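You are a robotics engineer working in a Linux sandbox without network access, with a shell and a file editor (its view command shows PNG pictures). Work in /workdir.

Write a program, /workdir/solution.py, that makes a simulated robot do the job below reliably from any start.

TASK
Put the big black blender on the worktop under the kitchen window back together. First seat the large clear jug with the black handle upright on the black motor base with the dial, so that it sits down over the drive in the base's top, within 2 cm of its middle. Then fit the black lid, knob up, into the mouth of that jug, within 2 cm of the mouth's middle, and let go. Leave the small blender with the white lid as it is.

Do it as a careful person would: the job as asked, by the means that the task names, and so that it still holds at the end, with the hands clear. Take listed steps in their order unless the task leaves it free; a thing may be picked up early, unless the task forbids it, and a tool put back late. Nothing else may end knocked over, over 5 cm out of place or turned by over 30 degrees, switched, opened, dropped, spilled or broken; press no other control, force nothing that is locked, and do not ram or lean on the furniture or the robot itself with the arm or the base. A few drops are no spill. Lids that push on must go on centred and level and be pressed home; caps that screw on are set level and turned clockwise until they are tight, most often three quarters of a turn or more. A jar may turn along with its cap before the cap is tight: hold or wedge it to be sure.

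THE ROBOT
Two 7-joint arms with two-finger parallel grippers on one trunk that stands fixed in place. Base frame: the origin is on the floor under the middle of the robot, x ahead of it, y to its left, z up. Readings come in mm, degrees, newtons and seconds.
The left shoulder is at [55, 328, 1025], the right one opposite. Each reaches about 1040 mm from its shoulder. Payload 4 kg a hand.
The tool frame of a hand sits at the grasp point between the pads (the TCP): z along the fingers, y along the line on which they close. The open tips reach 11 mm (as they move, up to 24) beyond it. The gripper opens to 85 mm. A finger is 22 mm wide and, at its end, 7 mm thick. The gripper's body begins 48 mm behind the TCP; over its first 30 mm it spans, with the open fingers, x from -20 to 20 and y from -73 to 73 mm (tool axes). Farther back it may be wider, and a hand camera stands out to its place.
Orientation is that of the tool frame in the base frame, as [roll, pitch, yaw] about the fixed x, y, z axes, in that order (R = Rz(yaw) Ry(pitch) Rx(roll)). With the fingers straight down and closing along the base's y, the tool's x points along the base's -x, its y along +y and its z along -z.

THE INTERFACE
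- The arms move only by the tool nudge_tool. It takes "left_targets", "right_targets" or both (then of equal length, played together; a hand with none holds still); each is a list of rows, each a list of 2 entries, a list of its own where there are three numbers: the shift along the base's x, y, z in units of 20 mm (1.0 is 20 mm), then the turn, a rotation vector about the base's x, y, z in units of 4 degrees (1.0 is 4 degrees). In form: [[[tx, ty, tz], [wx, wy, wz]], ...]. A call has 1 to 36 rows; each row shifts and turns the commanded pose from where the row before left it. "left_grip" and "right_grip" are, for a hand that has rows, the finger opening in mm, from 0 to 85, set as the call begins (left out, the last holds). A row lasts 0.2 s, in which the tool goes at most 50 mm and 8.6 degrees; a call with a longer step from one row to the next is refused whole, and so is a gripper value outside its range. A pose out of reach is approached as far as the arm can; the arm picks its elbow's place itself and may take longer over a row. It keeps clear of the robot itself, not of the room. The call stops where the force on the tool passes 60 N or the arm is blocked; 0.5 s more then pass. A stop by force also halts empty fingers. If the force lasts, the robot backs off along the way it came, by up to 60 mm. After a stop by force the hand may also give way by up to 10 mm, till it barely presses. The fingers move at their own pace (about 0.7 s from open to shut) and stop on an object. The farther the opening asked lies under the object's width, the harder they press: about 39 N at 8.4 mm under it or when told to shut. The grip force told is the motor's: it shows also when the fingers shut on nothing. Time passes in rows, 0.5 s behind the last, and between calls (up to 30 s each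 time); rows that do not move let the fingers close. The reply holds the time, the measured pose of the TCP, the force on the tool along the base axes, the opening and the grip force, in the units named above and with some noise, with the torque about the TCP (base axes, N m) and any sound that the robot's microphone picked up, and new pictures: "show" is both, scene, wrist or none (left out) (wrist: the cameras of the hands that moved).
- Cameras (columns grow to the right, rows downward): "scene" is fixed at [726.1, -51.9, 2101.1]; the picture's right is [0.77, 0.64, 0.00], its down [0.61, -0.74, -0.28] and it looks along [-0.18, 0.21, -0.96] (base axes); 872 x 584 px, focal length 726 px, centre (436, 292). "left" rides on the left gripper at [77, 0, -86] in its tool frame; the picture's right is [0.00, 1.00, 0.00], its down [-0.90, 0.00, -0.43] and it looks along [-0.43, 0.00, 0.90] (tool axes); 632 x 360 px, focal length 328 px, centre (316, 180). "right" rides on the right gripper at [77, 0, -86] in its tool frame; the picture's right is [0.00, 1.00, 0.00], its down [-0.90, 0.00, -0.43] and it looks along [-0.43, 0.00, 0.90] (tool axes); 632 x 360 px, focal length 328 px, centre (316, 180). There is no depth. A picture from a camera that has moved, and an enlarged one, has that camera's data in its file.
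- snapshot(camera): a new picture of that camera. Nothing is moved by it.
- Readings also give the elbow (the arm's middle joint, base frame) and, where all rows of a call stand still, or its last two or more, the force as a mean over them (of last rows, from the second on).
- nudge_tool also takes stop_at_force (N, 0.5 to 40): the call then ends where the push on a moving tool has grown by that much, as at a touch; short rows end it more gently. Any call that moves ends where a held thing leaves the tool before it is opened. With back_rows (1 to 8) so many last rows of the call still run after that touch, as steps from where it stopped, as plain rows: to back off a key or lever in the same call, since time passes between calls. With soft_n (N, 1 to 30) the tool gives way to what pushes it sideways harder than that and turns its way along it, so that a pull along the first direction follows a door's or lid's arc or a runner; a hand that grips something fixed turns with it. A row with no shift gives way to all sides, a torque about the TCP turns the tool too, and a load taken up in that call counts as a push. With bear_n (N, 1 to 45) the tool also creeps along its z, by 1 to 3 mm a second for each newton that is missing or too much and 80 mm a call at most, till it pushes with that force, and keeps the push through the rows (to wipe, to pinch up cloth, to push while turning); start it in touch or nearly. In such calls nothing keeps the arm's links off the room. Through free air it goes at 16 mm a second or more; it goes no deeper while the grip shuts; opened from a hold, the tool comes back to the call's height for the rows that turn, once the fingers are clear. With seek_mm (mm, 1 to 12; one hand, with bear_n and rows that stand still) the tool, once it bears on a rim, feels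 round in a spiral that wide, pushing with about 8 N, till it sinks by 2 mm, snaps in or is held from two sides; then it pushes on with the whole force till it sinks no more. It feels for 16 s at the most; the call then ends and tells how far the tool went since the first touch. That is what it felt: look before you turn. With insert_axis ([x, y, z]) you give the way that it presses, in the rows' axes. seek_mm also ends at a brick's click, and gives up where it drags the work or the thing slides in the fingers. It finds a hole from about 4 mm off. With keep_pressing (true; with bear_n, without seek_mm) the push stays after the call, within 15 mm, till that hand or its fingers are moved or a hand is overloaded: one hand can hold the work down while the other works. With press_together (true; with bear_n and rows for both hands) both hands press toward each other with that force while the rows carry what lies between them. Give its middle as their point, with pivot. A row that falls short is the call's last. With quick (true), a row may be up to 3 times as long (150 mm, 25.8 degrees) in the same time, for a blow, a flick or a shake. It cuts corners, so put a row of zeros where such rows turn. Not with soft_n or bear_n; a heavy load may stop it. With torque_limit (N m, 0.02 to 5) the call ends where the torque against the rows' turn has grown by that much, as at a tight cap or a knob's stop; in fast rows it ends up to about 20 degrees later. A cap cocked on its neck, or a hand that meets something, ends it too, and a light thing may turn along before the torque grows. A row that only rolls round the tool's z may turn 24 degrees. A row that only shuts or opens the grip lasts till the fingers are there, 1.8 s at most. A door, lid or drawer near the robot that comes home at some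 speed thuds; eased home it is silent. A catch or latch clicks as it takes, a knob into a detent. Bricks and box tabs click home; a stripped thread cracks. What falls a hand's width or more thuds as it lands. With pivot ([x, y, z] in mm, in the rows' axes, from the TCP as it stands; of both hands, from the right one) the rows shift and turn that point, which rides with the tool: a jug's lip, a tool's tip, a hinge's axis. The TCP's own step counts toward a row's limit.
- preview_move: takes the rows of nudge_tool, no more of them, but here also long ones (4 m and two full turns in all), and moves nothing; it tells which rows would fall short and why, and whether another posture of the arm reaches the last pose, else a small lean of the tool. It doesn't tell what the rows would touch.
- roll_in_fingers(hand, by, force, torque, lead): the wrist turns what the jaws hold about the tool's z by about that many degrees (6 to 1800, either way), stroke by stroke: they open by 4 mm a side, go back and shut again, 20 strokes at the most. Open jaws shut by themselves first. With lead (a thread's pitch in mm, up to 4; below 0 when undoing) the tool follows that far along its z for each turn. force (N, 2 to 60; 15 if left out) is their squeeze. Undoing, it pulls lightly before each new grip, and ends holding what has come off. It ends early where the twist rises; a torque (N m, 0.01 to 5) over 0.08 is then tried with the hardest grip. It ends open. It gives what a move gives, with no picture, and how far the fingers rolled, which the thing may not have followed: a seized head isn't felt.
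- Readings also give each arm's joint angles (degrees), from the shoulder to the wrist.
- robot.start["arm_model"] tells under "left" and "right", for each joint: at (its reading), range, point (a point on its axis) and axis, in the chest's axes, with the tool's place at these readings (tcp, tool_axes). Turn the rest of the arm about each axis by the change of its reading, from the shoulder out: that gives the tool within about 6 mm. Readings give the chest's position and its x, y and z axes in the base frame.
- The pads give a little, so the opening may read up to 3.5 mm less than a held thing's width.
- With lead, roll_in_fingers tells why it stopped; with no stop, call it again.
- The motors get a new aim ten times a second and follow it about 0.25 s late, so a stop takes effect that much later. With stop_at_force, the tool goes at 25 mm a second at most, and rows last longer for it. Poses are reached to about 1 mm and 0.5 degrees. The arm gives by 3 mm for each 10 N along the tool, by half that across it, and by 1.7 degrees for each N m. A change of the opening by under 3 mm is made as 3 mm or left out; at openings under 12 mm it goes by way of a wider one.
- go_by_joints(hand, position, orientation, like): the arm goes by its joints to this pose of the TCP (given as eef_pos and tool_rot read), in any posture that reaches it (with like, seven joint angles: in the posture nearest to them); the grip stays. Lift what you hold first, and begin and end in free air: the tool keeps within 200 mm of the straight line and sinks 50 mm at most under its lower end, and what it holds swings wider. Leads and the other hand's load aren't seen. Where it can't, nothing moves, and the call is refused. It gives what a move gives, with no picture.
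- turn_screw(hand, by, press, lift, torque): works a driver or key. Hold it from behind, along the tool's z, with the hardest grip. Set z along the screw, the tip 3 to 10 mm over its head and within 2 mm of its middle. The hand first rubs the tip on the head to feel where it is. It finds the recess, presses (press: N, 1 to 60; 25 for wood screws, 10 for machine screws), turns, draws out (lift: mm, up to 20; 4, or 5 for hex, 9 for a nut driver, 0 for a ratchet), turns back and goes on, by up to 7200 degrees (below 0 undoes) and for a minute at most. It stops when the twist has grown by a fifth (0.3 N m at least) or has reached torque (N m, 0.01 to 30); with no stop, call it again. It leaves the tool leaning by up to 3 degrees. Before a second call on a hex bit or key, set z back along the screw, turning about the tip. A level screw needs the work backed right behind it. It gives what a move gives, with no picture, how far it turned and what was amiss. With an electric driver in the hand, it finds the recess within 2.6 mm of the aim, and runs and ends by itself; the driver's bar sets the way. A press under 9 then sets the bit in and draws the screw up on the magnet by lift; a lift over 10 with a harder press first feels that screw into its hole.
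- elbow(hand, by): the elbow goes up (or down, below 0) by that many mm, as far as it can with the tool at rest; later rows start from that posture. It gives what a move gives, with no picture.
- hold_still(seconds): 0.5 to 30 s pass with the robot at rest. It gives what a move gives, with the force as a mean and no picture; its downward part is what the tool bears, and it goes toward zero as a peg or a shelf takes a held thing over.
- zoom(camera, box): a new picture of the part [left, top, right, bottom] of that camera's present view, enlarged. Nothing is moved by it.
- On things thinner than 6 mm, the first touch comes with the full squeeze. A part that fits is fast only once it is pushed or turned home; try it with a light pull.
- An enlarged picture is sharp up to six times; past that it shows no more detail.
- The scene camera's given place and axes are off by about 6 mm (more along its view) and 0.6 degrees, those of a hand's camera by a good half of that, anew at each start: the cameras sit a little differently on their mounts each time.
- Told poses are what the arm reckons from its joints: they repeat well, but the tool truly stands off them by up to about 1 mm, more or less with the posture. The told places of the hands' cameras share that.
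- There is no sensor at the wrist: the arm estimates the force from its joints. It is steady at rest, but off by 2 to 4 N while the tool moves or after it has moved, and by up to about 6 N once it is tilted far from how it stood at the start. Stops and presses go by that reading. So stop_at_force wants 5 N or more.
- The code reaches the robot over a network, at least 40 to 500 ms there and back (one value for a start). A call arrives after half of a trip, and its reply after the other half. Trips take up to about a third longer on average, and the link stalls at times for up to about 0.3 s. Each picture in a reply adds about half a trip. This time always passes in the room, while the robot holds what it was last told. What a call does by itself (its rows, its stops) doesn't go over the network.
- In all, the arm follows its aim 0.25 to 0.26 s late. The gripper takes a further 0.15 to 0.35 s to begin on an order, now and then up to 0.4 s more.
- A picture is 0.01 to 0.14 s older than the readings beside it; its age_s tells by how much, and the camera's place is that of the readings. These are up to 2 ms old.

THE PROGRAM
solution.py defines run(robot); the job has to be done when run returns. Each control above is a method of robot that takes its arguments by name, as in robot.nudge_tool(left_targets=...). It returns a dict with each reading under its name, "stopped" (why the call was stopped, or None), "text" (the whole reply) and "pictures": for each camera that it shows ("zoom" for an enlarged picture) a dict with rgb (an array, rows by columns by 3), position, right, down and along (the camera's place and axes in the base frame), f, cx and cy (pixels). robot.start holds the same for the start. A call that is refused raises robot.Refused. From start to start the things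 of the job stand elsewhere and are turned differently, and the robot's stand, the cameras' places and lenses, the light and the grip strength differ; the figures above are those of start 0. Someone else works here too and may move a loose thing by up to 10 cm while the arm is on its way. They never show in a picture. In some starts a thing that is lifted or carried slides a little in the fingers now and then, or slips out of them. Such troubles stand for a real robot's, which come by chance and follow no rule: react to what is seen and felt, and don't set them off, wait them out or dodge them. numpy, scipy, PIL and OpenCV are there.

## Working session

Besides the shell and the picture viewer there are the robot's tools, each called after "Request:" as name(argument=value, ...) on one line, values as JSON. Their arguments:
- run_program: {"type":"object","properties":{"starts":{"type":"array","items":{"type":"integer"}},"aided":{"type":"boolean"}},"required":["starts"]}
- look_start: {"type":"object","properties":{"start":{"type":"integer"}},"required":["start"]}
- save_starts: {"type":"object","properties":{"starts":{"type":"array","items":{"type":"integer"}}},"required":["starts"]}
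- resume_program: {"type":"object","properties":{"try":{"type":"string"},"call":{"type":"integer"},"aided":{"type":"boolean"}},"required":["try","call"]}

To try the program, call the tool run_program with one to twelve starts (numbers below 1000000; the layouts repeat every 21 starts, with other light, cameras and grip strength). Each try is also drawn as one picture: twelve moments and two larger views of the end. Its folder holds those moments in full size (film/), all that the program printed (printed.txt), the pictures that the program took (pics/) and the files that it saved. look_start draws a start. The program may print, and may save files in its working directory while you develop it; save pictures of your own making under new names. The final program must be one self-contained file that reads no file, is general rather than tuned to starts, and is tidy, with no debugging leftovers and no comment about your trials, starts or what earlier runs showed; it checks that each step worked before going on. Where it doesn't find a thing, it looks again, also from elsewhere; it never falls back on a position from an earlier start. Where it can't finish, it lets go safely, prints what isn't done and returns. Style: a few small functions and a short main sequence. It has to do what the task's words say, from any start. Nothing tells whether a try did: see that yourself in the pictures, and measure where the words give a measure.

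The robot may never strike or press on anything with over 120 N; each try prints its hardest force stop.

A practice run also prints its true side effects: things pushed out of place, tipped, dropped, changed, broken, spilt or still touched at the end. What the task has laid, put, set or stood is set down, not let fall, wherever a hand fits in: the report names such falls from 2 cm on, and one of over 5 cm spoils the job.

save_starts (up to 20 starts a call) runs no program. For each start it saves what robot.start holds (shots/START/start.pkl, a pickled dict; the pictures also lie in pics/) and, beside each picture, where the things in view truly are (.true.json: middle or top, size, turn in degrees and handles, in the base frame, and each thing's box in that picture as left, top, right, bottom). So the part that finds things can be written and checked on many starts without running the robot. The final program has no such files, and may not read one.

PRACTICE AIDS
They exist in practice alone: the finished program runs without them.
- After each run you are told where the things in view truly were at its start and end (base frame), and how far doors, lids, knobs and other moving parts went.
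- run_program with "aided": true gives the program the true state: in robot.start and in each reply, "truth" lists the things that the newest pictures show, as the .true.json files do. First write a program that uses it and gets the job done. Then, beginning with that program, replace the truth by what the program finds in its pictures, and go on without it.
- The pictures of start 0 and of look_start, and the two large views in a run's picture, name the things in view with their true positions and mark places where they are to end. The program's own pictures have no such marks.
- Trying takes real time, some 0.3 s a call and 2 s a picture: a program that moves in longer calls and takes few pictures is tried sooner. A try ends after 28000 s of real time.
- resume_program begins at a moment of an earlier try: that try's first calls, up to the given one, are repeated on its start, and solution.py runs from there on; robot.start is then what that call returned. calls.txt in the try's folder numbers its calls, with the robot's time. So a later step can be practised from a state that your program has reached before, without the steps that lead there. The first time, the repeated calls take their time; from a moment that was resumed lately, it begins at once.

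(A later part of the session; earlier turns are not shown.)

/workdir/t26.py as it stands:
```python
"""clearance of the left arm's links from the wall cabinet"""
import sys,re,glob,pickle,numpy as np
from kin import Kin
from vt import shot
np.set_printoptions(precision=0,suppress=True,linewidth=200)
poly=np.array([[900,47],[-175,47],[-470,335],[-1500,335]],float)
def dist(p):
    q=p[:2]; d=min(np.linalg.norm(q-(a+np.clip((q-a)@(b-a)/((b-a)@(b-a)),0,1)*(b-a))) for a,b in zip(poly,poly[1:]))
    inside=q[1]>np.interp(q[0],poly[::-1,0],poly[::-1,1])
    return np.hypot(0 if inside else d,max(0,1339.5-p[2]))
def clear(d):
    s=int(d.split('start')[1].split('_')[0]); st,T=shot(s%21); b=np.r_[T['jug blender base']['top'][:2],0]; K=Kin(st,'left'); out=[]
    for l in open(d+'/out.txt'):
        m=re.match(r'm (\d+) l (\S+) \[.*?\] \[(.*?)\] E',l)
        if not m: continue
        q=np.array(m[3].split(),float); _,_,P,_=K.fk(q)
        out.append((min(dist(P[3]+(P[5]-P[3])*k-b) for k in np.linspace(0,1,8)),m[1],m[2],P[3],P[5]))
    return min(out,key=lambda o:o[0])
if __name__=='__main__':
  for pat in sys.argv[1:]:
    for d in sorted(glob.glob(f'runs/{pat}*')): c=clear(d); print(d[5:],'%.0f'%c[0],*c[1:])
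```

Request:
run_program(starts=[9,11,19,2], aided=true)

```text
start 9: the program ran to its end; ended at 269 s after 94 calls; force stops 0; side effects: none; picture: runs/044_start9/film.png
truly, at the start (base frame, mm): blender jug middle [476.0, 42.0, 1043.0], turned -90.0 degrees; jug blender base top [730.0, 475.0, 1080.0], turned -90.0 degrees; blender lid middle [545.0, 466.0, 946.0], turned -96.0 degrees; jug blender jug mouth top [476.0, 69.0, 1152.0], turned -90.0 degrees; blender cup middle [660.0, 300.0, 1138.0], turned -90.0 degrees; personal blender paddle middle [660.0, 300.0, 1093.0], turned to 0.0 degrees (shut 0.0, open 360.0); cup lid middle [660.0, 300.0, 1213.0], turned -90.0 degrees; personal blender middle [660.0, 300.0, 1004.0], turned -90.0 degrees; jug blender speed dial middle [628.0, 475.0, 985.0], turned to 0.0 degrees (shut 0.0, open 120.0); jug blender paddle middle [476.0, 69.0, 943.0], turned to 0.0 degrees (shut 0.0, open 360.0); dishwasher tablet middle [301.0, 622.0, 937.0], turned 1.0 degrees; dishwasher tablet dish middle [318.0, 636.0, 935.0], turned 0.0 degrees; paper towel roll middle [670.0, -550.0, 1073.0], turned -90.0 degrees; jug blender middle [730.0, 475.0, 1006.0], turned -90.0 degrees; paper towel stand middle [670.0, -550.0, 1082.0], turned -90.0 degrees; air fryer heat dial middle [607.0, 5.0, 1189.0], turned to 0.0 degrees (shut 0.0, open 210.0)
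truly, at the end (base frame, mm): blender jug middle [476.0, 42.0, 1043.0], turned -90.0 degrees; jug blender base top [730.0, 475.0, 1080.0], turned -90.0 degrees; blender lid middle [545.0, 466.0, 946.0], turned -96.0 degrees; jug blender jug mouth top [476.0, 69.0, 1152.0], turned -90.0 degrees; cup lid middle [660.0, 300.0, 1213.0], turned -90.0 degrees; blender cup middle [660.0, 300.0, 1138.0], turned -90.0 degrees; air fryer heat dial middle [607.0, 5.0, 1189.0], turned to 0.0 degrees (shut 0.0, open 210.0); personal blender paddle middle [660.0, 300.0, 1093.0], turned to 0.0 degrees (shut 0.0, open 360.0); paper towel roll middle [670.0, -550.0, 1073.0], turned -90.0 degrees
truly, parts that move: personal blender paddle turns from 0 (shut) to 360 (open) degrees: 0 at the start, 0 to 0 on the way, 0 at the end; jug blender speed dial turns from 0 (shut) to 120 (open) degrees: 0 at the start, 0 to 0 on the way, 0 at the end; jug blender paddle turns from 0 (shut) to 360 (open) degrees: 0 at the start, 0 to 0 on the way, 0 at the end; air fryer heat dial turns from 0 (shut) to 210 (open) degrees: 0 at the start, 0 to 0 on the way, 0 at the end; air fryer right basket slides from 0 (shut) to 200 (open) mm: 0 at the start, 0 to 0 on the way, 0 at the end; air fryer left basket slides from 0 (shut) to 200 (open) mm: 0 at the start, 0 to 0 on the way, 0 at the end; corner bowl cupboard door turns from 0 (shut) to 105 (open) degrees: 0 at the start, 0 to 0 on the way, 0 at the end
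0 19 11 23 79 124 2 -27 | -17 13 -15 105 174 29 -69 | E 148 364 1435 
1 11 11 12 78 110 3 -10 | -32 15 -34 104 168 29 -59 | E 148 393 1432 
2 10 11 12 78 107 3 -7 | -33 15 -36 104 168 30 -58 | E 148 397 1431 
3 19 12 22 70 10 14 87 | 30 11 41 101 19 -13 76 | E 138 292 1436 
4 -132 -31 -89 72 87 -31 -20 | -130 -38 -86 101 47 -45 20 | E 224 121 1351 
5 -133 -33 -86 67 97 -37 -33 | -129 -35 -87 98 57 -38 14 | E 208 129 1363 
6 11 11 13 78 109 3 -10 | -34 15 -36 104 167 30 -57 | E 146 397 1431 
7 24 14 31 65 0 23 95 | 22 10 31 97 11 -6 87 | E 133 305 1438

start 11: the program ran to its end; ended at 331 s after 94 calls; force stops 0; side effects: none; picture: runs/044_start11/film.png
truly, at the start (base frame, mm): blender jug middle [517.0, 31.0, 1043.0], turned -90.0 degrees; jug blender base top [730.0, 525.0, 1080.0], turned -90.0 degrees; blender lid middle [472.0, 504.0, 946.0], turned -166.0 degrees; jug blender jug mouth top [517.0, 58.0, 1152.0], turned -90.0 degrees; personal blender mix button middle [608.0, 350.0, 1000.0], slid to -0.0 (shut 0.0, open 2.0); blender cup middle [660.0, 350.0, 1138.0], turned -90.0 degrees; cup lid middle [660.0, 350.0, 1213.0], turned -90.0 degrees; personal blender middle [660.0, 350.0, 1004.0], turned -90.0 degrees; paper towel roll middle [670.0, -500.0, 1073.0], turned -90.0 degrees; jug blender speed dial middle [628.0, 525.0, 985.0], turned to 0.0 degrees (shut 0.0, open 120.0); jug blender paddle middle [517.0, 58.0, 943.0], turned to 0.0 degrees (shut 0.0, open 360.0); air fryer heat dial middle [607.0, 55.0, 1189.0], turned to 0.0 degrees (shut 0.0, open 210.0); paper towel stand middle [670.0, -500.0, 1082.0], turned -90.0 degrees; dishwasher tablet middle [301.0, 672.0, 937.0], turned 1.0 degrees; air fryer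 left basket middle [701.0, 151.0, 1002.0], slid to 0.0 (shut 0.0, open 200.0); dishwasher tablet dish middle [318.0, 686.0, 935.0], turned 0.0 degrees
truly, at the end (base frame, mm): blender jug middle [517.0, 31.0, 1043.0], turned -90.0 degrees; jug blender base top [730.0, 525.0, 1080.0], turned -90.0 degrees; blender lid middle [472.0, 504.0, 946.0], turned -166.0 degrees; jug blender jug mouth top [517.0, 58.0, 1152.0], turned -90.0 degrees; cup lid middle [660.0, 350.0, 1213.0], turned -90.0 degrees; blender cup middle [660.0, 350.0, 1138.0], turned -90.0 degrees; air fryer heat dial middle [607.0, 55.0, 1189.0], turned to 0.0 degrees (shut 0.0, open 210.0); personal blender mix button middle [608.0, 350.0, 1000.0], slid to -0.0 (shut 0.0, open 2.0); paper towel roll middle [670.0, -500.0, 1073.0], turned -90.0 degrees
truly, parts that move: personal blender mix button slides from 0 (shut) to 2 (open) mm: -0 at the start, -0 to -0 on the way, -0 at the end; jug blender speed dial turns from 0 (shut) to 120 (open) degrees: 0 at the start, 0 to 0 on the way, 0 at the end; jug blender paddle turns from 0 (shut) to 360 (open) degrees: 0 at the start, 0 to 0 on the way, 0 at the end; air fryer heat dial turns from 0 (shut) to 210 (open) degrees: 0 at the start, 0 to 0 on the way, 0 at the end; air fryer left basket slides from 0 (shut) to 200 (open) mm: 0 at the start, 0 to 0 on the way, 0 at the end; air fryer right basket slides from 0 (shut) to 200 (open) mm: 0 at the start, 0 to 0 on the way, 0 at the end; corner bowl cupboard door turns from 0 (shut) to 105 (open) degrees: 0 at the start, 0 to 0 on the way, 0 at the end
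0 -6 12 0 78 52 -1 50 | 13 14 32 105 25 -33 72 | E 164 310 1431 
1 47 31 93 79 70 -36 -3 | 44 39 94 106 41 -55 24 | E 264 148 1343 
2 154 -12 158 78 3 0 103 | 130 -16 137 105 6 -28 107 | E 146 404 1430 
3 22 13 37 70 -32 16 127 | -39 13 -34 98 -11 -13 121 | E 132 396 1434 
4 46 29 91 75 85 -35 -16 | 45 34 91 103 49 -48 23 | E 239 163 1367 
5 168 -12 175 69 176 -14 -72 | 118 -17 118 100 154 15 -38 | E 131 429 1428 
6 155 -12 160 78 10 0 96 | 130 -16 137 105 6 -28 107 | E 145 406 1430 
7 25 15 43 65 -28 24 121 | -31 12 -26 95 -21 -6 129 | E 131 381 1437

start 19: the program ran to its end; ended at 272 s after 94 calls; force stops 0; side effects: none; picture: runs/044_start19/film.png
truly, at the start (base frame, mm): blender jug middle [568.0, 297.0, 1043.0], turned -90.0 degrees; jug blender base top [780.0, 475.0, 1080.0], turned -90.0 degrees; blender lid middle [563.0, 526.0, 946.0], turned 99.0 degrees; jug blender jug mouth top [568.0, 324.0, 1152.0], turned -90.0 degrees; jug blender paddle middle [568.0, 324.0, 943.0], turned to 0.0 degrees (shut 0.0, open 360.0); blender cup middle [710.0, 300.0, 1138.0], turned -90.0 degrees; dishwasher tablet middle [351.0, 622.0, 937.0], turned 1.0 degrees; cup lid middle [710.0, 300.0, 1213.0], turned -90.0 degrees; dishwasher tablet dish middle [368.0, 636.0, 935.0], turned 0.0 degrees; air fryer left start button middle [664.0, 130.0, 1189.0], slid to -0.0 (shut 0.0, open 2.0); personal blender middle [710.0, 300.0, 1004.0], turned -90.0 degrees; jug blender speed dial middle [678.0, 475.0, 985.0], turned to 0.0 degrees (shut 0.0, open 120.0); paper towel roll middle [720.0, -550.0, 1073.0], turned -90.0 degrees; air fryer heat dial middle [657.0, 5.0, 1189.0], turned to 0.0 degrees (shut 0.0, open 210.0); paper towel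 stand middle [720.0, -550.0, 1082.0], turned -90.0 degrees; jug blender middle [780.0, 475.0, 1006.0], turned -90.0 degrees
truly, at the end (base frame, mm): blender jug middle [568.0, 297.0, 1043.0], turned -90.0 degrees; jug blender base top [780.0, 475.0, 1080.0], turned -90.0 degrees; blender lid middle [563.0, 526.0, 946.0], turned 99.0 degrees; jug blender jug mouth top [568.0, 324.0, 1152.0], turned -90.0 degrees; cup lid middle [710.0, 300.0, 1213.0], turned -90.0 degrees; air fryer left start button middle [664.0, 130.0, 1189.0], slid to -0.0 (shut 0.0, open 2.0); blender cup middle [710.0, 300.0, 1138.0], turned -90.0 degrees; air fryer heat dial middle [657.0, 5.0, 1189.0], turned to 0.0 degrees (shut 0.0, open 210.0)
truly, parts that move: jug blender paddle turns from 0 (shut) to 360 (open) degrees: 0 at the start, 0 to 0 on the way, 0 at the end; air fryer left start button slides from 0 (shut) to 2 (open) mm: -0 at the start, -0 to -0 on the way, -0 at the end; jug blender speed dial turns from 0 (shut) to 120 (open) degrees: 0 at the start, 0 to 0 on the way, 0 at the end; air fryer heat dial turns from 0 (shut) to 210 (open) degrees: 0 at the start, 0 to 0 on the way, 0 at the end; air fryer left basket slides from 0 (shut) to 200 (open) mm: 0 at the start, 0 to 0 on the way, 0 at the end; corner bowl cupboard door turns from 0 (shut) to 105 (open) degrees: 0 at the start, 0 to 0 on the way, 0 at the end
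0 21 19 32 69 120 -4 -28 | -22 20 -25 96 167 28 -57 | E 192 392 1419 
1 22 20 33 69 109 -4 -17 | -30 22 -37 96 163 29 -49 | E 194 417 1414 
2 43 34 84 70 78 -28 -15 | 46 43 91 98 40 -45 20 | E 272 124 1325 
3 10 20 14 59 9 17 89 | 16 17 26 92 16 -11 78 | E 184 300 1426 
4 -142 -35 -96 62 90 -33 -28 | -137 -41 -93 93 48 -41 16 | E 260 130 1337 
5 -144 -36 -94 57 99 -38 -39 | -137 -37 -96 90 57 -35 11 | E 243 144 1355 
6 43 34 83 70 78 -27 -14 | 46 44 91 98 38 -46 20 | E 276 120 1319 
7 18 22 28 54 -5 26 98 | 12 16 19 88 1 -3 96 | E 179 309 1427

start 2: the program ran to its end; ended at 257 s after 94 calls; force stops 0; side effects: none; picture: runs/044_start2/film.png
truly, at the start (base frame, mm): blender jug middle [436.0, 271.0, 1043.0], turned -90.0 degrees; jug blender base top [680.0, 425.0, 1080.0], turned -90.0 degrees; blender lid middle [450.0, 488.0, 946.0], turned 89.0 degrees; jug blender jug mouth top [436.0, 298.0, 1152.0], turned -90.0 degrees; jug blender paddle middle [436.0, 298.0, 943.0], turned to 0.0 degrees (shut 0.0, open 360.0); dishwasher tablet middle [251.0, 572.0, 937.0], turned 1.0 degrees; dishwasher tablet dish middle [268.0, 586.0, 935.0], turned 0.0 degrees; jug blender speed dial middle [578.0, 425.0, 985.0], turned to 0.0 degrees (shut 0.0, open 120.0); strawberry middle [476.0, 644.0, 944.0], turned -88.0 degrees; strawberry middle [517.0, 643.0, 944.0], turned -93.0 degrees; blender cup middle [610.0, 250.0, 1138.0], turned -90.0 degrees; strawberry dish middle [500.0, 660.0, 936.0], turned -90.0 degrees; cup lid middle [610.0, 250.0, 1213.0], turned -90.0 degrees; strawberry middle [476.0, 695.0, 944.0], turned -89.0 degrees; personal blender middle [610.0, 250.0, 1004.0], turned -90.0 degrees; air fryer heat dial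 middle [557.0, -45.0, 1189.0], turned to 0.0 degrees (shut 0.0, open 210.0)
truly, at the end (base frame, mm): blender jug middle [436.0, 271.0, 1043.0], turned -90.0 degrees; jug blender base top [680.0, 425.0, 1080.0], turned -90.0 degrees; blender lid middle [450.0, 488.0, 946.0], turned 89.0 degrees; jug blender jug mouth top [436.0, 298.0, 1152.0], turned -90.0 degrees; cup lid middle [610.0, 250.0, 1213.0], turned -90.0 degrees; blender cup middle [610.0, 250.0, 1138.0], turned -90.0 degrees; air fryer heat dial middle [557.0, -45.0, 1189.0], turned to 0.0 degrees (shut 0.0, open 210.0); paper towel roll middle [620.0, -600.0, 1073.0], turned -90.0 degrees; air fryer right start button middle [564.0, -170.0, 1189.0], slid to -0.0 (shut 0.0, open 2.0)
truly, parts that move: jug blender paddle turns from 0 (shut) to 360 (open) degrees: 0 at the start, 0 to 0 on the way, 0 at the end; jug blender speed dial turns from 0 (shut) to 120 (open) degrees: 0 at the start, 0 to 0 on the way, 0 at the end; air fryer heat dial turns from 0 (shut) to 210 (open) degrees: 0 at the start, 0 to 0 on the way, 0 at the end; air fryer right basket slides from 0 (shut) to 200 (open) mm: 0 at the start, 0 to 0 on the way, 0 at the end; corner bowl cupboard door turns from 0 (shut) to 105 (open) degrees: 0 at the start, 0 to 0 on the way, 0 at the end; air fryer left basket slides from 0 (shut) to 200 (open) mm: 0 at the start, 0 to 0 on the way, 0 at the end; air fryer right start button slides from 0 (shut) to 2 (open) mm: -0 at the start, -0 to -0 on the way, -0 at the end
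0 39 5 34 86 97 10 1 | 19 5 16 114 165 31 -67 | E 103 321 1443 
1 5 5 -4 85 99 14 3 | -15 6 -20 113 161 32 -59 | E 104 347 1443 
2 4 5 -5 85 99 15 3 | -14 6 -20 113 161 32 -59 | E 104 347 1443 
3 12 6 1 77 51 21 51 | 9 3 5 107 143 17 -43 | E 86 330 1445 
4 9 5 -1 81 72 16 30 | -1 4 -5 110 155 24 -54 | E 94 336 1443 
5 16 6 7 77 49 20 52 | 15 3 10 107 141 18 -41 | E 88 328 1445 
6 5 5 -4 85 96 14 6 | -15 7 -20 113 161 33 -59 | E 106 348 1443 
7 15 7 5 72 41 27 61 | 24 3 20 104 119 13 -19 | E 84 324 1444
```

```bash
cd /workdir && python3 t26.py 044 | cut -c1-200; cat core.py dev.py > solution.py; cp core.py core_v4a.py
```

```text
044_start11 205 292 run [ 118.  391. 1438.] [ 428.  412. 1387.]
044_start19 205 84 run [ 167.  384. 1428.] [ 478.  361. 1384.]
044_start2 187 2 run [  11.  318. 1443.] [ 271.  439. 1570.]
044_start9 205 114 run [ 117.  371. 1440.] [ 427.  363. 1388.]
```

Request:
run_program(starts=[9,11,30,20,13,15], aided=true)

```text
start 9: the program ran to its end; ended at 295 s after 133 calls; force stops 0; side effects: none; picture: runs/045_start9/film.png
truly, at the start (base frame, mm): blender jug middle [476.0, 42.0, 1043.0], turned -90.0 degrees; jug blender base top [730.0, 475.0, 1080.0], turned -90.0 degrees; blender lid middle [545.0, 466.0, 946.0], turned -96.0 degrees; jug blender jug mouth top [476.0, 69.0, 1152.0], turned -90.0 degrees; blender cup middle [660.0, 300.0, 1138.0], turned -90.0 degrees; personal blender paddle middle [660.0, 300.0, 1093.0], turned to 0.0 degrees (shut 0.0, open 360.0); cup lid middle [660.0, 300.0, 1213.0], turned -90.0 degrees; personal blender middle [660.0, 300.0, 1004.0], turned -90.0 degrees; jug blender speed dial middle [628.0, 475.0, 985.0], turned to 0.0 degrees (shut 0.0, open 120.0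); jug blender paddle middle [476.0, 69.0, 943.0], turned to 0.0 degrees (shut 0.0, open 360.0); dishwasher tablet middle [301.0, 622.0, 937.0], turned 1.0 degrees; dishwasher tablet dish middle [318.0, 636.0, 935.0], turned 0.0 degrees; paper towel roll middle [670.0, -550.0, 1073.0], turned -90.0 degrees; jug blender middle [730.0, 475.0, 1006.0], turned -90.0 degrees; paper towel stand middle [670.0, -550.0, 1082.0], turned -90.0 degrees; air fryer heat dial middle [607.0, 5.0, 1189.0], turned to 0.0 degrees (shut 0.0, open 210.0)
truly, at the end (base frame, mm): blender jug middle [730.0, 449.0, 1198.0], turned -91.0 degrees; jug blender base top [730.0, 475.0, 1080.0], turned -90.0 degrees; blender lid middle [729.0, 472.0, 1328.0], turned -88.0 degrees; jug blender jug mouth top [731.0, 476.0, 1307.0], turned -91.0 degrees; cup lid middle [660.0, 300.0, 1213.0], turned -90.0 degrees; blender cup middle [660.0, 300.0, 1138.0], turned -90.0 degrees; personal blender paddle middle [660.0, 300.0, 1093.0], turned to 0.0 degrees (shut 0.0, open 360.0); paper towel roll middle [670.0, -550.0, 1073.0], turned -90.0 degrees
truly, parts that move: personal blender paddle turns from 0 (shut) to 360 (open) degrees: 0 at the start, 0 to 0 on the way, 0 at the end; jug blender speed dial turns from 0 (shut) to 120 (open) degrees: 0 at the start, 0 to 0 on the way, 0 at the end; jug blender paddle turns from 0 (shut) to 360 (open) degrees: 0 at the start, 0 to 0.7 on the way, 0.7 at the end; air fryer heat dial turns from 0 (shut) to 210 (open) degrees: 0 at the start, 0 to 0 on the way, 0 at the end; air fryer right basket slides from 0 (shut) to 200 (open) mm: 0 at the start, 0 to 0 on the way, 0 at the end; air fryer left start button slides from 0 (shut) to 2 (open) mm: -0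 at the start, -0 to -0 on the way, -0 at the end; personal blender mix button slides from 0 (shut) to 2 (open) mm: -0 at the start, -0 to -0 on the way, -0 at the end; air fryer right start button slides from 0 (shut) to 2 (open) mm: -0 at the start, -0 to -0 on the way, -0 at the end
Trying again: the lift was stopped.
The jug is seated on its base and the lid is in its mouth.

start 11: the program ran to its end; ended at 367 s after 156 calls; force stops 0; side effects: none; picture: runs/045_start11/film.png
truly, at the start (base frame, mm): blender jug middle [517.0, 31.0, 1043.0], turned -90.0 degrees; jug blender base top [730.0, 525.0, 1080.0], turned -90.0 degrees; blender lid middle [472.0, 504.0, 946.0], turned -166.0 degrees; jug blender jug mouth top [517.0, 58.0, 1152.0], turned -90.0 degrees; personal blender mix button middle [608.0, 350.0, 1000.0], slid to -0.0 (shut 0.0, open 2.0); blender cup middle [660.0, 350.0, 1138.0], turned -90.0 degrees; cup lid middle [660.0, 350.0, 1213.0], turned -90.0 degrees; personal blender middle [660.0, 350.0, 1004.0], turned -90.0 degrees; paper towel roll middle [670.0, -500.0, 1073.0], turned -90.0 degrees; jug blender speed dial middle [628.0, 525.0, 985.0], turned to 0.0 degrees (shut 0.0, open 120.0); jug blender paddle middle [517.0, 58.0, 943.0], turned to 0.0 degrees (shut 0.0, open 360.0); air fryer heat dial middle [607.0, 55.0, 1189.0], turned to 0.0 degrees (shut 0.0, open 210.0); paper towel stand middle [670.0, -500.0, 1082.0], turned -90.0 degrees; dishwasher tablet middle [301.0, 672.0, 937.0], turned 1.0 degrees; air fryer left basket middle [701.0, 151.0, 1002.0], slid to 0.0 (shut 0.0, open 200.0); dishwasher tablet dish middle [318.0, 686.0, 935.0], turned 0.0 degrees
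truly, at the end (base frame, mm): blender jug middle [726.0, 501.0, 1198.0], turned -91.0 degrees; blender lid middle [725.0, 530.0, 1328.0], turned 179.0 degrees; jug blender jug mouth top [726.0, 529.0, 1307.0], turned -91.0 degrees; cup lid middle [660.0, 350.0, 1213.0], turned -90.0 degrees; blender cup middle [660.0, 350.0, 1138.0], turned -90.0 degrees; paper towel roll middle [670.0, -500.0, 1073.0], turned -90.0 degrees
truly, parts that move: personal blender mix button slides from 0 (shut) to 2 (open) mm: -0 at the start, -0 to -0 on the way, -0 at the end; jug blender speed dial turns from 0 (shut) to 120 (open) degrees: 0 at the start, 0 to 0 on the way, 0 at the end; jug blender paddle turns from 0 (shut) to 360 (open) degrees: 0 at the start, -0.5 to 0 on the way, -0.5 at the end; air fryer heat dial turns from 0 (shut) to 210 (open) degrees: 0 at the start, 0 to 0 on the way, 0 at the end; air fryer left basket slides from 0 (shut) to 200 (open) mm: 0 at the start, 0 to 0 on the way, 0 at the end; air fryer left start button slides from 0 (shut) to 2 (open) mm: -0 at the start, -0 to -0 on the way, -0 at the end; personal blender paddle turns from 0 (shut) to 360 (open) degrees: 0 at the start, 0 to 0 on the way, 0 at the end; air fryer right start button slides from 0 (shut) to 2 (open) mm: -0 at the start, -0 to -0 on the way, -0 at the end
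Trying again: the jug is not where it was expected.
Trying again: the left hand stopped in row 5 (left hand): the held thing left the tool; the commanded pose is now the measured one.
The jug is seated on its base and the lid is in its mouth.

start 30: the program ran to its end; ended at 298 s after 132 calls; force stops 0; side effects: none; picture: runs/045_start30/film.png
truly, at the start (base frame, mm): blender jug middle [476.0, 42.0, 1043.0], turned -90.0 degrees; jug blender base top [730.0, 475.0, 1080.0], turned -90.0 degrees; blender lid middle [545.0, 466.0, 946.0], turned -96.0 degrees; jug blender jug mouth top [476.0, 69.0, 1152.0], turned -90.0 degrees; personal blender mix button middle [608.0, 300.0, 1000.0], slid to -0.0 (shut 0.0, open 2.0); blender cup middle [660.0, 300.0, 1138.0], turned -90.0 degrees; cup lid middle [660.0, 300.0, 1213.0], turned -90.0 degrees; personal blender middle [660.0, 300.0, 1004.0], turned -90.0 degrees; air fryer left start button middle [614.0, 130.0, 1189.0], slid to -0.0 (shut 0.0, open 2.0); jug blender speed dial middle [628.0, 475.0, 985.0], turned to 0.0 degrees (shut 0.0, open 120.0); air fryer right start button middle [614.0, -120.0, 1189.0], slid to -0.0 (shut 0.0, open 2.0); jug blender paddle middle [476.0, 69.0, 943.0], turned to 0.0 degrees (shut 0.0, open 360.0); dishwasher tablet middle [301.0, 622.0, 937.0], turned 1.0 degrees; dishwasher tablet dish middle [318.0, 636.0, 935.0], turned 0.0 degrees; paper towel roll middle [670.0, -550.0, 1073.0], turned -90.0 degrees; jug blender middle [730.0, 475.0, 1006.0], turned -90.0 degrees
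truly, at the end (base frame, mm): blender jug middle [730.0, 450.0, 1198.0], turned -90.0 degrees; jug blender base top [730.0, 475.0, 1080.0], turned -90.0 degrees; blender lid middle [729.0, 478.0, 1328.0], turned -89.0 degrees; jug blender jug mouth top [730.0, 478.0, 1307.0], turned -90.0 degrees; cup lid middle [660.0, 300.0, 1213.0], turned -90.0 degrees; blender cup middle [660.0, 300.0, 1138.0], turned -90.0 degrees; air fryer left start button middle [614.0, 130.0, 1189.0], slid to -0.0 (shut 0.0, open 2.0); personal blender mix button middle [608.0, 300.0, 1000.0], slid to -0.0 (shut 0.0, open 2.0); paper towel roll middle [670.0, -550.0, 1073.0], turned -90.0 degrees
truly, parts that move: personal blender mix button slides from 0 (shut) to 2 (open) mm: -0 at the start, -0 to -0 on the way, -0 at the end; air fryer left start button slides from 0 (shut) to 2 (open) mm: -0 at the start, -0 to -0 on the way, -0 at the end; jug blender speed dial turns from 0 (shut) to 120 (open) degrees: 0 at the start, 0 to 0 on the way, 0 at the end; air fryer right start button slides from 0 (shut) to 2 (open) mm: -0 at the start, -0 to -0 on the way, -0 at the end; jug blender paddle turns from 0 (shut) to 360 (open) degrees: 0 at the start, -0.1 to 0 on the way, -0 at the end; air fryer heat dial turns from 0 (shut) to 210 (open) degrees: 0 at the start, 0 to 0 on the way, 0 at the end; air fryer right basket slides from 0 (shut) to 200 (open) mm: 0 at the start, 0 to 0 on the way, 0 at the end; personal blender paddle turns from 0 (shut) to 360 (open) degrees: 0 at the start, 0 to 0 on the way, 0 at the end
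Trying again: the left hand stopped in row 7 (left hand): the held thing left the tool; the commanded pose is now the measured one.
The jug is seated on its base and the lid is in its mouth.

start 20: the program ran to its end; ended at 308 s after 153 calls; force stops 0; side effects: none; picture: runs/045_start20/film.png
truly, at the start (base frame, mm): blender jug middle [474.0, 96.0, 1043.0], turned -90.0 degrees; jug blender base top [730.0, 425.0, 1080.0], turned -90.0 degrees; blender lid middle [505.0, 480.0, 946.0], turned 77.0 degrees; jug blender jug mouth top [474.0, 123.0, 1152.0], turned -90.0 degrees; personal blender mix button middle [608.0, 250.0, 1000.0], slid to -0.0 (shut 0.0, open 2.0); blender cup middle [660.0, 250.0, 1138.0], turned -90.0 degrees; jug blender paddle middle [474.0, 123.0, 943.0], turned to 0.0 degrees (shut 0.0, open 360.0); jug blender speed dial middle [628.0, 425.0, 985.0], turned to 0.0 degrees (shut 0.0, open 120.0); cup lid middle [660.0, 250.0, 1213.0], turned -90.0 degrees; dishwasher tablet middle [301.0, 572.0, 937.0], turned 1.0 degrees; dishwasher tablet dish middle [318.0, 586.0, 935.0], turned 0.0 degrees; personal blender middle [660.0, 250.0, 1004.0], turned -90.0 degrees; air fryer left start button middle [614.0, 80.0, 1189.0], slid to -0.0 (shut 0.0, open 2.0); air fryer heat dial middle [607.0, -45.0, 1189.0], turned to 0.0 degrees (shut 0.0, open 210.0); jug blender middle [730.0, 425.0, 1006.0], turned -90.0 degrees; strawberry middle [526.0, 644.0, 944.0], turned -88.0 degrees
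truly, at the end (base frame, mm): blender jug middle [730.0, 399.0, 1198.0], turned -90.0 degrees; jug blender base top [730.0, 425.0, 1080.0], turned -90.0 degrees; blender lid middle [726.0, 426.0, 1328.0], turned 92.0 degrees; jug blender jug mouth top [731.0, 427.0, 1307.0], turned -90.0 degrees; cup lid middle [660.0, 250.0, 1213.0], turned -90.0 degrees; blender cup middle [660.0, 250.0, 1138.0], turned -90.0 degrees; air fryer left start button middle [614.0, 80.0, 1189.0], slid to -0.0 (shut 0.0, open 2.0); dishwasher tablet middle [301.0, 572.0, 937.0], turned 1.0 degrees; corner bowl cupboard door middle [372.0, 624.0, 1701.0], turned to 0.0 degrees (shut 0.0, open 105.0); dishwasher tablet dish middle [318.0, 586.0, 935.0], turned 0.0 degrees
truly, parts that move: personal blender mix button slides from 0 (shut) to 2 (open) mm: -0 at the start, -0 to -0 on the way, -0 at the end; jug blender paddle turns from 0 (shut) to 360 (open) degrees: 0 at the start, 0 to 0.3 on the way, 0.1 at the end; jug blender speed dial turns from 0 (shut) to 120 (open) degrees: 0 at the start, 0 to 0 on the way, 0 at the end; air fryer left start button slides from 0 (shut) to 2 (open) mm: -0 at the start, -0 to -0 on the way, -0 at the end; air fryer heat dial turns from 0 (shut) to 210 (open) degrees: 0 at the start, 0 to 0 on the way, 0 at the end; air fryer right basket slides from 0 (shut) to 200 (open) mm: 0 at the start, 0 to 0 on the way, 0 at the end; corner bowl cupboard door turns from 0 (shut) to 105 (open) degrees: 0 at the start, 0 to 0 on the way, 0 at the end; personal blender paddle turns from 0 (shut) to 360 (open) degrees: 0 at the start, 0 to 0 on the way, 0 at the end
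Trying again: the jug is not where it was expected.
Trying again: the lid had to be turned first.
The jug is seated on its base and the lid is in its mouth.

start 13: the program ran to its end; ended at 223 s after 108 calls; force stops 0; side effects: none; picture: runs/045_start13/film.png
truly, at the start (base frame, mm): blender jug middle [546.0, 125.0, 1043.0], turned -90.0 degrees; jug blender base top [780.0, 425.0, 1080.0], turned -90.0 degrees; blender lid middle [545.0, 467.0, 946.0], turned -36.0 degrees; jug blender jug mouth top [546.0, 152.0, 1152.0], turned -90.0 degrees; dishwasher tablet middle [351.0, 572.0, 937.0], turned 1.0 degrees; jug blender paddle middle [546.0, 152.0, 943.0], turned to 0.0 degrees (shut 0.0, open 360.0); dishwasher tablet dish middle [368.0, 586.0, 935.0], turned 0.0 degrees; personal blender mix button middle [658.0, 250.0, 1000.0], slid to -0.0 (shut 0.0, open 2.0); blender cup middle [710.0, 250.0, 1138.0], turned -90.0 degrees; jug blender speed dial middle [678.0, 425.0, 985.0], turned to 0.0 degrees (shut 0.0, open 120.0); personal blender paddle middle [710.0, 250.0, 1093.0], turned to 0.0 degrees (shut 0.0, open 360.0); cup lid middle [710.0, 250.0, 1213.0], turned -90.0 degrees; personal blender middle [710.0, 250.0, 1004.0], turned -90.0 degrees; air fryer left start button middle [664.0, 80.0, 1189.0], slid to -0.0 (shut 0.0, open 2.0); air fryer heat dial middle [657.0, -45.0, 1189.0], turned to 0.0 degrees (shut 0.0, open 210.0); strawberry middle [576.0, 644.0, 944.0], turned -88.0 degrees
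truly, at the end (base frame, mm): blender jug middle [780.0, 397.0, 1198.0], turned -90.0 degrees; jug blender base top [780.0, 425.0, 1080.0], turned -90.0 degrees; blender lid middle [775.0, 422.0, 1328.0], turned -86.0 degrees; jug blender jug mouth top [780.0, 425.0, 1307.0], turned -90.0 degrees; cup lid middle [710.0, 250.0, 1213.0], turned -90.0 degrees; dishwasher tablet middle [351.0, 572.0, 937.0], turned 1.0 degrees
truly, parts that move: jug blender paddle turns from 0 (shut) to 360 (open) degrees: 0 at the start, 0 to 0 on the way, 0 at the end; personal blender mix button slides from 0 (shut) to 2 (open) mm: -0 at the start, -0 to -0 on the way, -0 at the end; jug blender speed dial turns from 0 (shut) to 120 (open) degrees: 0 at the start, 0 to 0 on the way, 0 at the end; personal blender paddle turns from 0 (shut) to 360 (open) degrees: 0 at the start, 0 to 0 on the way, 0 at the end; air fryer left start button slides from 0 (shut) to 2 (open) mm: -0 at the start, -0 to -0 on the way, -0 at the end; air fryer heat dial turns from 0 (shut) to 210 (open) degrees: 0 at the start, 0 to 0 on the way, 0 at the end; air fryer right basket slides from 0 (shut) to 200 (open) mm: 0 at the start, 0 to 0 on the way, 0 at the end; air fryer left basket slides from 0 (shut) to 200 (open) mm: 0 at the start, 0 to 0 on the way, 0 at the end
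The jug is seated on its base and the lid is in its mouth.

start 15: the program ran to its end; ended at 244 s after 108 calls; force stops 0; side effects: none; picture: runs/045_start15/film.png
truly, at the start (base frame, mm): blender jug middle [553.0, -61.0, 1043.0], turned -90.0 degrees; jug blender base top [830.0, 425.0, 1080.0], turned -90.0 degrees; blender lid middle [596.0, 420.0, 946.0], turned 110.0 degrees; jug blender jug mouth top [553.0, -34.0, 1152.0], turned -90.0 degrees; dishwasher tablet middle [401.0, 572.0, 937.0], turned 1.0 degrees; dishwasher tablet dish middle [418.0, 586.0, 935.0], turned 0.0 degrees; air fryer right start button middle [714.0, -170.0, 1189.0], slid to -0.0 (shut 0.0, open 2.0); jug blender speed dial middle [728.0, 425.0, 985.0], turned to 0.0 degrees (shut 0.0, open 120.0); blender cup middle [760.0, 250.0, 1138.0], turned -90.0 degrees; personal blender paddle middle [760.0, 250.0, 1093.0], turned to 0.0 degrees (shut 0.0, open 360.0); jug blender paddle middle [553.0, -34.0, 943.0], turned to 0.0 degrees (shut 0.0, open 360.0); cup lid middle [760.0, 250.0, 1213.0], turned -90.0 degrees; personal blender middle [760.0, 250.0, 1004.0], turned -90.0 degrees; air fryer left start button middle [714.0, 80.0, 1189.0], slid to -0.0 (shut 0.0, open 2.0); strawberry middle [626.0, 644.0, 944.0], turned -88.0 degrees; air fryer heat dial middle [707.0, -45.0, 1189.0], turned to 0.0 degrees (shut 0.0, open 210.0)
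truly, at the end (base frame, mm): blender jug middle [828.0, 399.0, 1198.0], turned -91.0 degrees; jug blender base top [830.0, 425.0, 1080.0], turned -90.0 degrees; blender lid middle [829.0, 428.0, 1328.0], turned 88.0 degrees; jug blender jug mouth top [829.0, 426.0, 1307.0], turned -91.0 degrees; dishwasher tablet middle [401.0, 572.0, 937.0], turned 1.0 degrees
truly, parts that move: air fryer right start button slides from 0 (shut) to 2 (open) mm: -0 at the start, -0 to -0 on the way, -0 at the end; jug blender speed dial turns from 0 (shut) to 120 (open) degrees: 0 at the start, 0 to 0 on the way, 0 at the end; personal blender paddle turns from 0 (shut) to 360 (open) degrees: 0 at the start, 0 to 0 on the way, 0 at the end; jug blender paddle turns from 0 (shut) to 360 (open) degrees: 0 at the start, 0 to 0 on the way, -0 at the end; air fryer left start button slides from 0 (shut) to 2 (open) mm: -0 at the start, -0 to -0 on the way, -0 at the end; air fryer heat dial turns from 0 (shut) to 210 (open) degrees: 0 at the start, 0 to 0 on the way, 0 at the end; air fryer right basket slides from 0 (shut) to 200 (open) mm: 0 at the start, 0 to 0 on the way, 0 at the end; air fryer left basket slides from 0 (shut) to 200 (open) mm: 0 at the start, 0 to 0 on the way, 0 at the end
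The jug is seated on its base and the lid is in its mouth.
```

```bash
cd /workdir && for s in 9 11 30; do echo == $s; grep -v '^elbow\|close_in\|calib\|get_ready' runs/045_start$s/out.txt | tr -s ' ' | cut -c1-135 | awk '/carry_jug/{c=1} c{print} /look_at_mouth/{if(c) exit}' | grep -v ' r \(park\|place_jug\)\|withdraw' | head -26; done
```

```text
== 9
m 80 l carry_jug [ 481 -19 1336] [81 13 10 97 94 76 -8] E [ 80 239 1435] F [ 3 -1 -5] w22 
m 84 l carry_jug [ 493 348 1441] [ 75 -36 24 110 97 58 26] E [ 2 566 1369] F [ 2 1 -4] w22 
m 86 l carry_jug [ 494 348 1441] [ 40 -29 14 110 86 33 26] E [ -90 464 1394] F [ 2 -2 -4] w22 
m 90 l carry_jug [ 768 347 1443] [ 26 12 32 79 105 0 -10] E [ 147 295 1435] F [ 2 -2 -5] w22 
m 90 l carry_jug [ 768 347 1443] [ 26 12 32 79 105 0 -10] E [ 147 295 1435] F [ 2 -2 -5] w22 
m 94 l carry_jug [ 769 346 1332] [-16 16 -23 94 152 24 -45] E [ 167 368 1430] F [ 1 -2 -5] w22 
see 11 place_jug motor base sup 0.68 true [ 730 475 1080] y-90 t0 err [-0.6 -1.3 2.2] y-0.2 t0.1
see 12 watch_jug jug sup 0.99 true [ 771 404 1110] y-99 t9 err [ 0.7 -1.9 2.5] y1.1 t8.5
m 114 l seat_jug [ 761 352 1308] [ -7 18 -18 99 141 37 -30] E [ 183 350 1427] F [ 2 0 -5] w22 
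see 13 watch_jug jug sup 0.96 true [ 754 440 1098] y-91 t1 err [ 1. -0.9 1.3] y-1.6 t1.1
m 120 l seat_jug [ 736 385 1306] [-10 15 -17 104 144 39 -33] E [ 163 353 1432] F [ 1 -2 -5] w22 
see 14 watch_jug jug sup 0.95 true [ 727 475 1098] y-88 t0 err [-0.5 -0.1 2.1] y0.2 t0.9
m 122 l centre_jug [ 736 386 1303] [-13 15 -18 104 150 37 -39] E [ 160 358 1433] F [ 2 -2 -3] w22 
see 15 watch_jug jug sup 0.97 true [ 731 475 1094] y-91 t1 err [-0. -1.7 2.3] y0.8 t0.4
m 125 l centre_jug [ 736 385 1305] [-12 14 -18 104 149 36 -38] E [ 157 357 1433] F [ 0 -2 -3] w22 
see 16 watch_jug jug sup 0.95 true [ 730 474 1094] y-91 t1 err [-0.9 -1.4 2.6] y0.6 t0.2
m 128 l seat_jug [ 735 386 1290] [-13 15 -18 106 151 39 -40] E [ 166 360 1431] F [ 0 -2 -1] w22 STOP stopped in row 9 (left hand): the 
see 17 watch_jug jug sup 0.84 true [ 731 477 1081] y-91 t0 err [-0.9 -1.7 1.8] y0.7 t0.6
see 18 watch_jug jug sup 0.86 true [ 731 476 1080] y-91 t0 err [-0.8 -0.5 2.9] y1.1 t1.0
m 138 l let_go [ 672 371 1286] [-13 8 -20 116 149 41 -42] E [ 110 347 1442] F [ 1 -2 0] w36 
see 19 watch_jug jug sup 0.86 true [ 731 476 1080] y-91 t0 err [-0.5 -0.5 2.8] y1.2 t0.9
m 169 l look_at_mouth [ 580 365 1371] [-86 -12 -90 80 40 53 -57] E [ 41 238 1435] F [ 0 -2 2] w85 
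== 11
m 123 l carry_jug [ 477 -9 1337] [80 11 9 99 94 76 -8] E [ 78 254 1438] F [ 0 3 -5] w20 
m 128 l carry_jug [ 498 397 1441] [ 73 -41 27 110 97 53 32] E [ -13 592 1346] F [-3 2 -5] w20 
m 131 l carry_jug [ 500 397 1441] [ 14 -27 14 110 58 8 50] E [-121 381 1401] F [-4 3 -4] w20 
m 135 l carry_jug [ 772 397 1443] [-5 12 1 77 41 -1 60] E [ 150 344 1436] F [-2 5 -4] w24 
m 136 l carry_jug [ 772 398 1443] [-5 13 0 77 41 -1 60] E [ 151 344 1435] F [-3 5 -4] w24 
m 138 l carry_jug [ 772 398 1331] [ 20 16 34 96 19 -23 75] E [ 176 295 1428] F [-2 3 -3] w24 
see 16 place_jug motor base sup 0.75 true [ 730 525 1080] y-90 t0 err [ 0.4 -2.5 0.9] y0.1 t0.1
see 17 watch_jug jug sup 0.93 true [ 773 454 1112] y-101 t8 err [ 0.3 -2.8 1.1] y-1.1 t7.8
m 162 l seat_jug [ 776 407 1307] [ 42 25 59 96 -10 -20 98] E [ 201 212 1404] F [-2 3 -3] w24 
see 18 watch_jug jug sup 0.91 true [ 760 485 1096] y-91 t1 err [ 0.6 -2.4 1. ] y-2.3 t1.4
m 168 l seat_jug [ 750 442 1305] [ 44 23 63 100 -10 -21 99] E [ 189 218 1409] F [ 0 3 -4] w24 
see 19 watch_jug jug sup 0.95 true [ 732 521 1095] y-88 t1 err [-0. -2.3 1.4] y0.6 t1.5
m 172 l centre_jug [ 749 444 1303] [ 39 20 57 101 -3 -22 98] E [ 182 241 1418] F [-1 3 -6] w24 
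see 20 watch_jug jug sup 0.96 true [ 731 526 1094] y-91 t0 err [-0. -2.5 1.3] y0.8 t0.2
m 176 l seat_jug [ 750 443 1289] [ 38 21 57 102 -3 -24 97] E [ 189 238 1415] F [-1 4 1] w24 STOP stopped in row 7 (left hand): the forc
see 21 watch_jug jug sup 0.87 true [ 731 526 1080] y-91 t0 err [ 1. -1.9 1.7] y1.0 t0.6
see 22 watch_jug jug sup 0.82 true [ 731 529 1080] y-90 t0 err [-0.2 -2.7 1.3] y-0.0 t0.1
m 187 l let_go [ 688 424 1289] [ 57 14 70 113 -11 -27 109] E [ 126 247 1432] F [-2 3 3] w36 
see 23 watch_jug jug sup 0.81 true [ 726 529 1080] y-91 t0 err [ 0.5 -2.7 1.5] y-0.4 t0.2
!! left hand out of reach, approached as far as the arm can: row 18 (row 18: joint 3, 6 at its end (1 is at the shoulder); short by 16.
m 229 l look_at_mouth [ 574 421 1370] [-54 -4 -61 84 49 51 -59] E [ 30 304 1444] F [0 2 1] w85 
== 30
m 76 l carry_jug [ 481 -19 1336] [81 13 9 96 94 77 -8] E [ 81 236 1434] F [ 4 3 -11] w20 
m 80 l carry_jug [ 494 349 1442] [ 75 -36 24 110 96 58 27] E [ 1 566 1368] F [ 3 3 -11] w20 
m 83 l carry_jug [ 494 349 1441] [ 40 -29 15 110 85 32 27] E [ -90 466 1394] F [ 3 3 -10] w20 
m 86 l carry_jug [ 771 350 1442] [ 24 13 31 78 103 -1 -7] E [ 149 296 1435] F [ 6 3 -11] w20 
m 87 l carry_jug [ 770 349 1443] [ 25 12 32 78 103 -1 -7] E [ 148 296 1435] F [ 3 3 -10] w20 
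m 89 l carry_jug [ 770 349 1331] [-20 17 -27 94 151 24 -43] E [ 168 375 1429] F [ 3 2 -10] w20 
see 11 place_jug motor base sup 0.71 true [ 730 475 1080] y-90 t0 err [-1.1 0.3 0.6] y0.4 t0.2
see 12 watch_jug jug sup 0.96 true [ 765 422 1116] y-93 t3 err [ 1. -0.4 -0.1] y-3.5 t3.2
m 111 l seat_jug [ 765 356 1309] [-12 18 -23 98 141 35 -34] E [ 182 363 1426] F [ 4 3 -10] w20 
see 13 watch_jug jug sup 0.85 true [ 755 439 1098] y-88 t1 err [ 0.3 0.7 -0. ] y-0.3 t1.4
m 116 l seat_jug [ 741 392 1308] [-21 14 -25 102 151 30 -43] E [ 152 371 1433] F [ 4 2 -10] w21 
see 14 watch_jug jug sup 0.94 true [ 727 474 1097] y-89 t0 err [0.9 1.6 1.3] y0.3 t1.1
m 118 l centre_jug [ 744 394 1305] [-22 14 -25 101 153 28 -44] E [ 153 374 1433] F [ 3 2 -9] w21 
see 15 watch_jug jug sup 0.95 true [ 730 476 1094] y-90 t1 err [-1. 0.2 1.2] y0.4 t0.3
m 122 l seat_jug [ 743 393 1291] [-22 15 -26 103 155 30 -46] E [ 159 377 1431] F [ 3 4 -8] w21 STOP stopped in row 9 (left hand): the f
see 16 watch_jug jug sup 0.80 true [ 732 476 1081] y-90 t0 err [-2.1 0.5 0. ] y-0.5 t0.1
see 17 watch_jug jug sup 0.81 true [ 731 477 1080] y-90 t0 err [-1.4 -0.1 0.7] y-0.6 t0.2
m 132 l let_go [ 680 383 1290] [-26 7 -28 113 157 32 -51] E [ 101 356 1443] F [ 5 4 -4] w36 
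see 18 watch_jug jug sup 0.86 true [ 730 478 1080] y-90 t0 err [-0.6 0.2 0.8] y-0.0 t0.3
m 169 l look_at_mouth [ 579 368 1370] [-85 -12 -89 80 40 52 -57] E [ 40 241 1436] F [ 0 4 -3] w85 
```

```bash
cd /workdir && for s in 9 11 30; do echo == $s; grep -B3 -A8 'STOP.*left the tool' runs/045_start$s/out.txt | tr -s ' ' | cut -c1-150 | grep -v withdraw; done
```

```text
== 9
see 24 close_in lid sup 1.00 true [545 466 925] y-96 t0 err [ 0.8 -0.6 -0. ] y0.2 t0.0
m 191 l close_in [544 463 961] [ 18 39 -1 129 103 72 -168] E [ 313 252 1352] F [ 2 -3 0] w60 
see 25 close_in lid sup 1.00 true [545 466 925] y-96 t0 err [ 0.9 -0.4 0.2] y0.2 t0.0
m 197 l lift [544 464 983] [ 18 35 -1 129 102 71 -164] E [ 293 259 1368] F [ 1 -3 -1] w0 STOP stopped in row 3 (left hand): the held thing left the to
m 202 l let_go [ 508 413 1001] [ 26 32 -5 130 91 76 -162] E [ 262 238 1382] F [ 1 -2 0] w61 
## Trying again: the lift was stopped.
m 214 r park [ 280 -480 1280] [ 5 -52 30 113 -3 53 29] E [-266 -365 1289] F [-1 0 4] w0 
m 215 r park [ 280 -480 1280] [ 5 -52 30 113 -3 53 29] E [-266 -365 1289] F [-1 0 4] w0 
== 11
see 29 close_in lid sup 1.00 true [472 504 925] y-166 t0 err [1. 0.8 0.4] y0.4 t0.0
m 257 l lift [472 501 984] [-117 -50 -95 134 -3 -3 -58] E [ 197 31 1287] F [-2 1 0] w36 
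see 30 watch_lid lid sup 1.00 true [473 503 944] y-166 t0 err [0.5 1.3 0.6] y-0.0 t0.7 slid [-0.4 0.3 0.1 -0.8 0.1 -0.4]
m 261 l fetch_lid [ 472 501 1072] [-107 -42 -80 126 2 12 -52] E [ 133 50 1331] F [0 4 3] w20 STOP stopped in row 5 (left hand): the held thing left th
m 263 l __exit__ [473 502 988] [-116 -51 -94 133 -4 -2 -56] E [ 197 26 1282] F [-2 3 10] w0 
m 264 l set_down [472 502 988] [-116 -51 -94 133 -4 -2 -56] E [ 196 27 1283] F [-2 3 4] w0 STOP stopped in row 3 (left hand): the force on the tool ch
m 269 l set_down [474 501 986] [-117 -51 -95 134 -5 -2 -56] E [ 197 28 1284] F [-1 3 3] w61 STOP stopped in row 4 (left hand): the force on the tool c
m 274 l let_go [ 442 451 1016] [-100 -52 -84 133 -4 11 -56] E [ 109 -1 1281] F [0 2 3] w60 
## Trying again: the left hand stopped in row 5 (left hand): the held thing left the tool; the commanded pose is now the measured one.
== 30
m 190 l close_in [544 464 961] [-116 -74 -97 128 22 -7 -101] E [ 224 -42 1134] F [2 4 0] w60 
see 24 close_in lid sup 0.99 true [545 466 925] y-96 t0 err [0.4 0.6 0.5] y0.2 t0.0
m 195 l lift [545 463 981] [-115 -71 -95 127 23 -5 -99] E [ 217 -39 1154] F [ 1 4 -3] w36 
m 197 l lift [526 464 984] [-113 -72 -93 130 27 -7 -104] E [ 207 -45 1148] F [3 2 0] w0 STOP stopped in row 7 (left hand): the held thing left the too
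m 203 l let_go [ 490 414 1001] [-101 -68 -92 132 27 4 -103] E [ 122 -57 1179] F [ 2 4 -2] w60 
## Trying again: the left hand stopped in row 7 (left hand): the held thing left the tool; the commanded pose is now the measured one.
m 219 r park [ 280 -480 1280] [ 5 -52 30 113 -4 53 29] E [-266 -363 1289] F [-1 2 -2] w0 
m 220 r park [ 280 -480 1280] [ 5 -52 30 113 -4 53 29] E [-266 -363 1289] F [-1 2 -2] w0 
```

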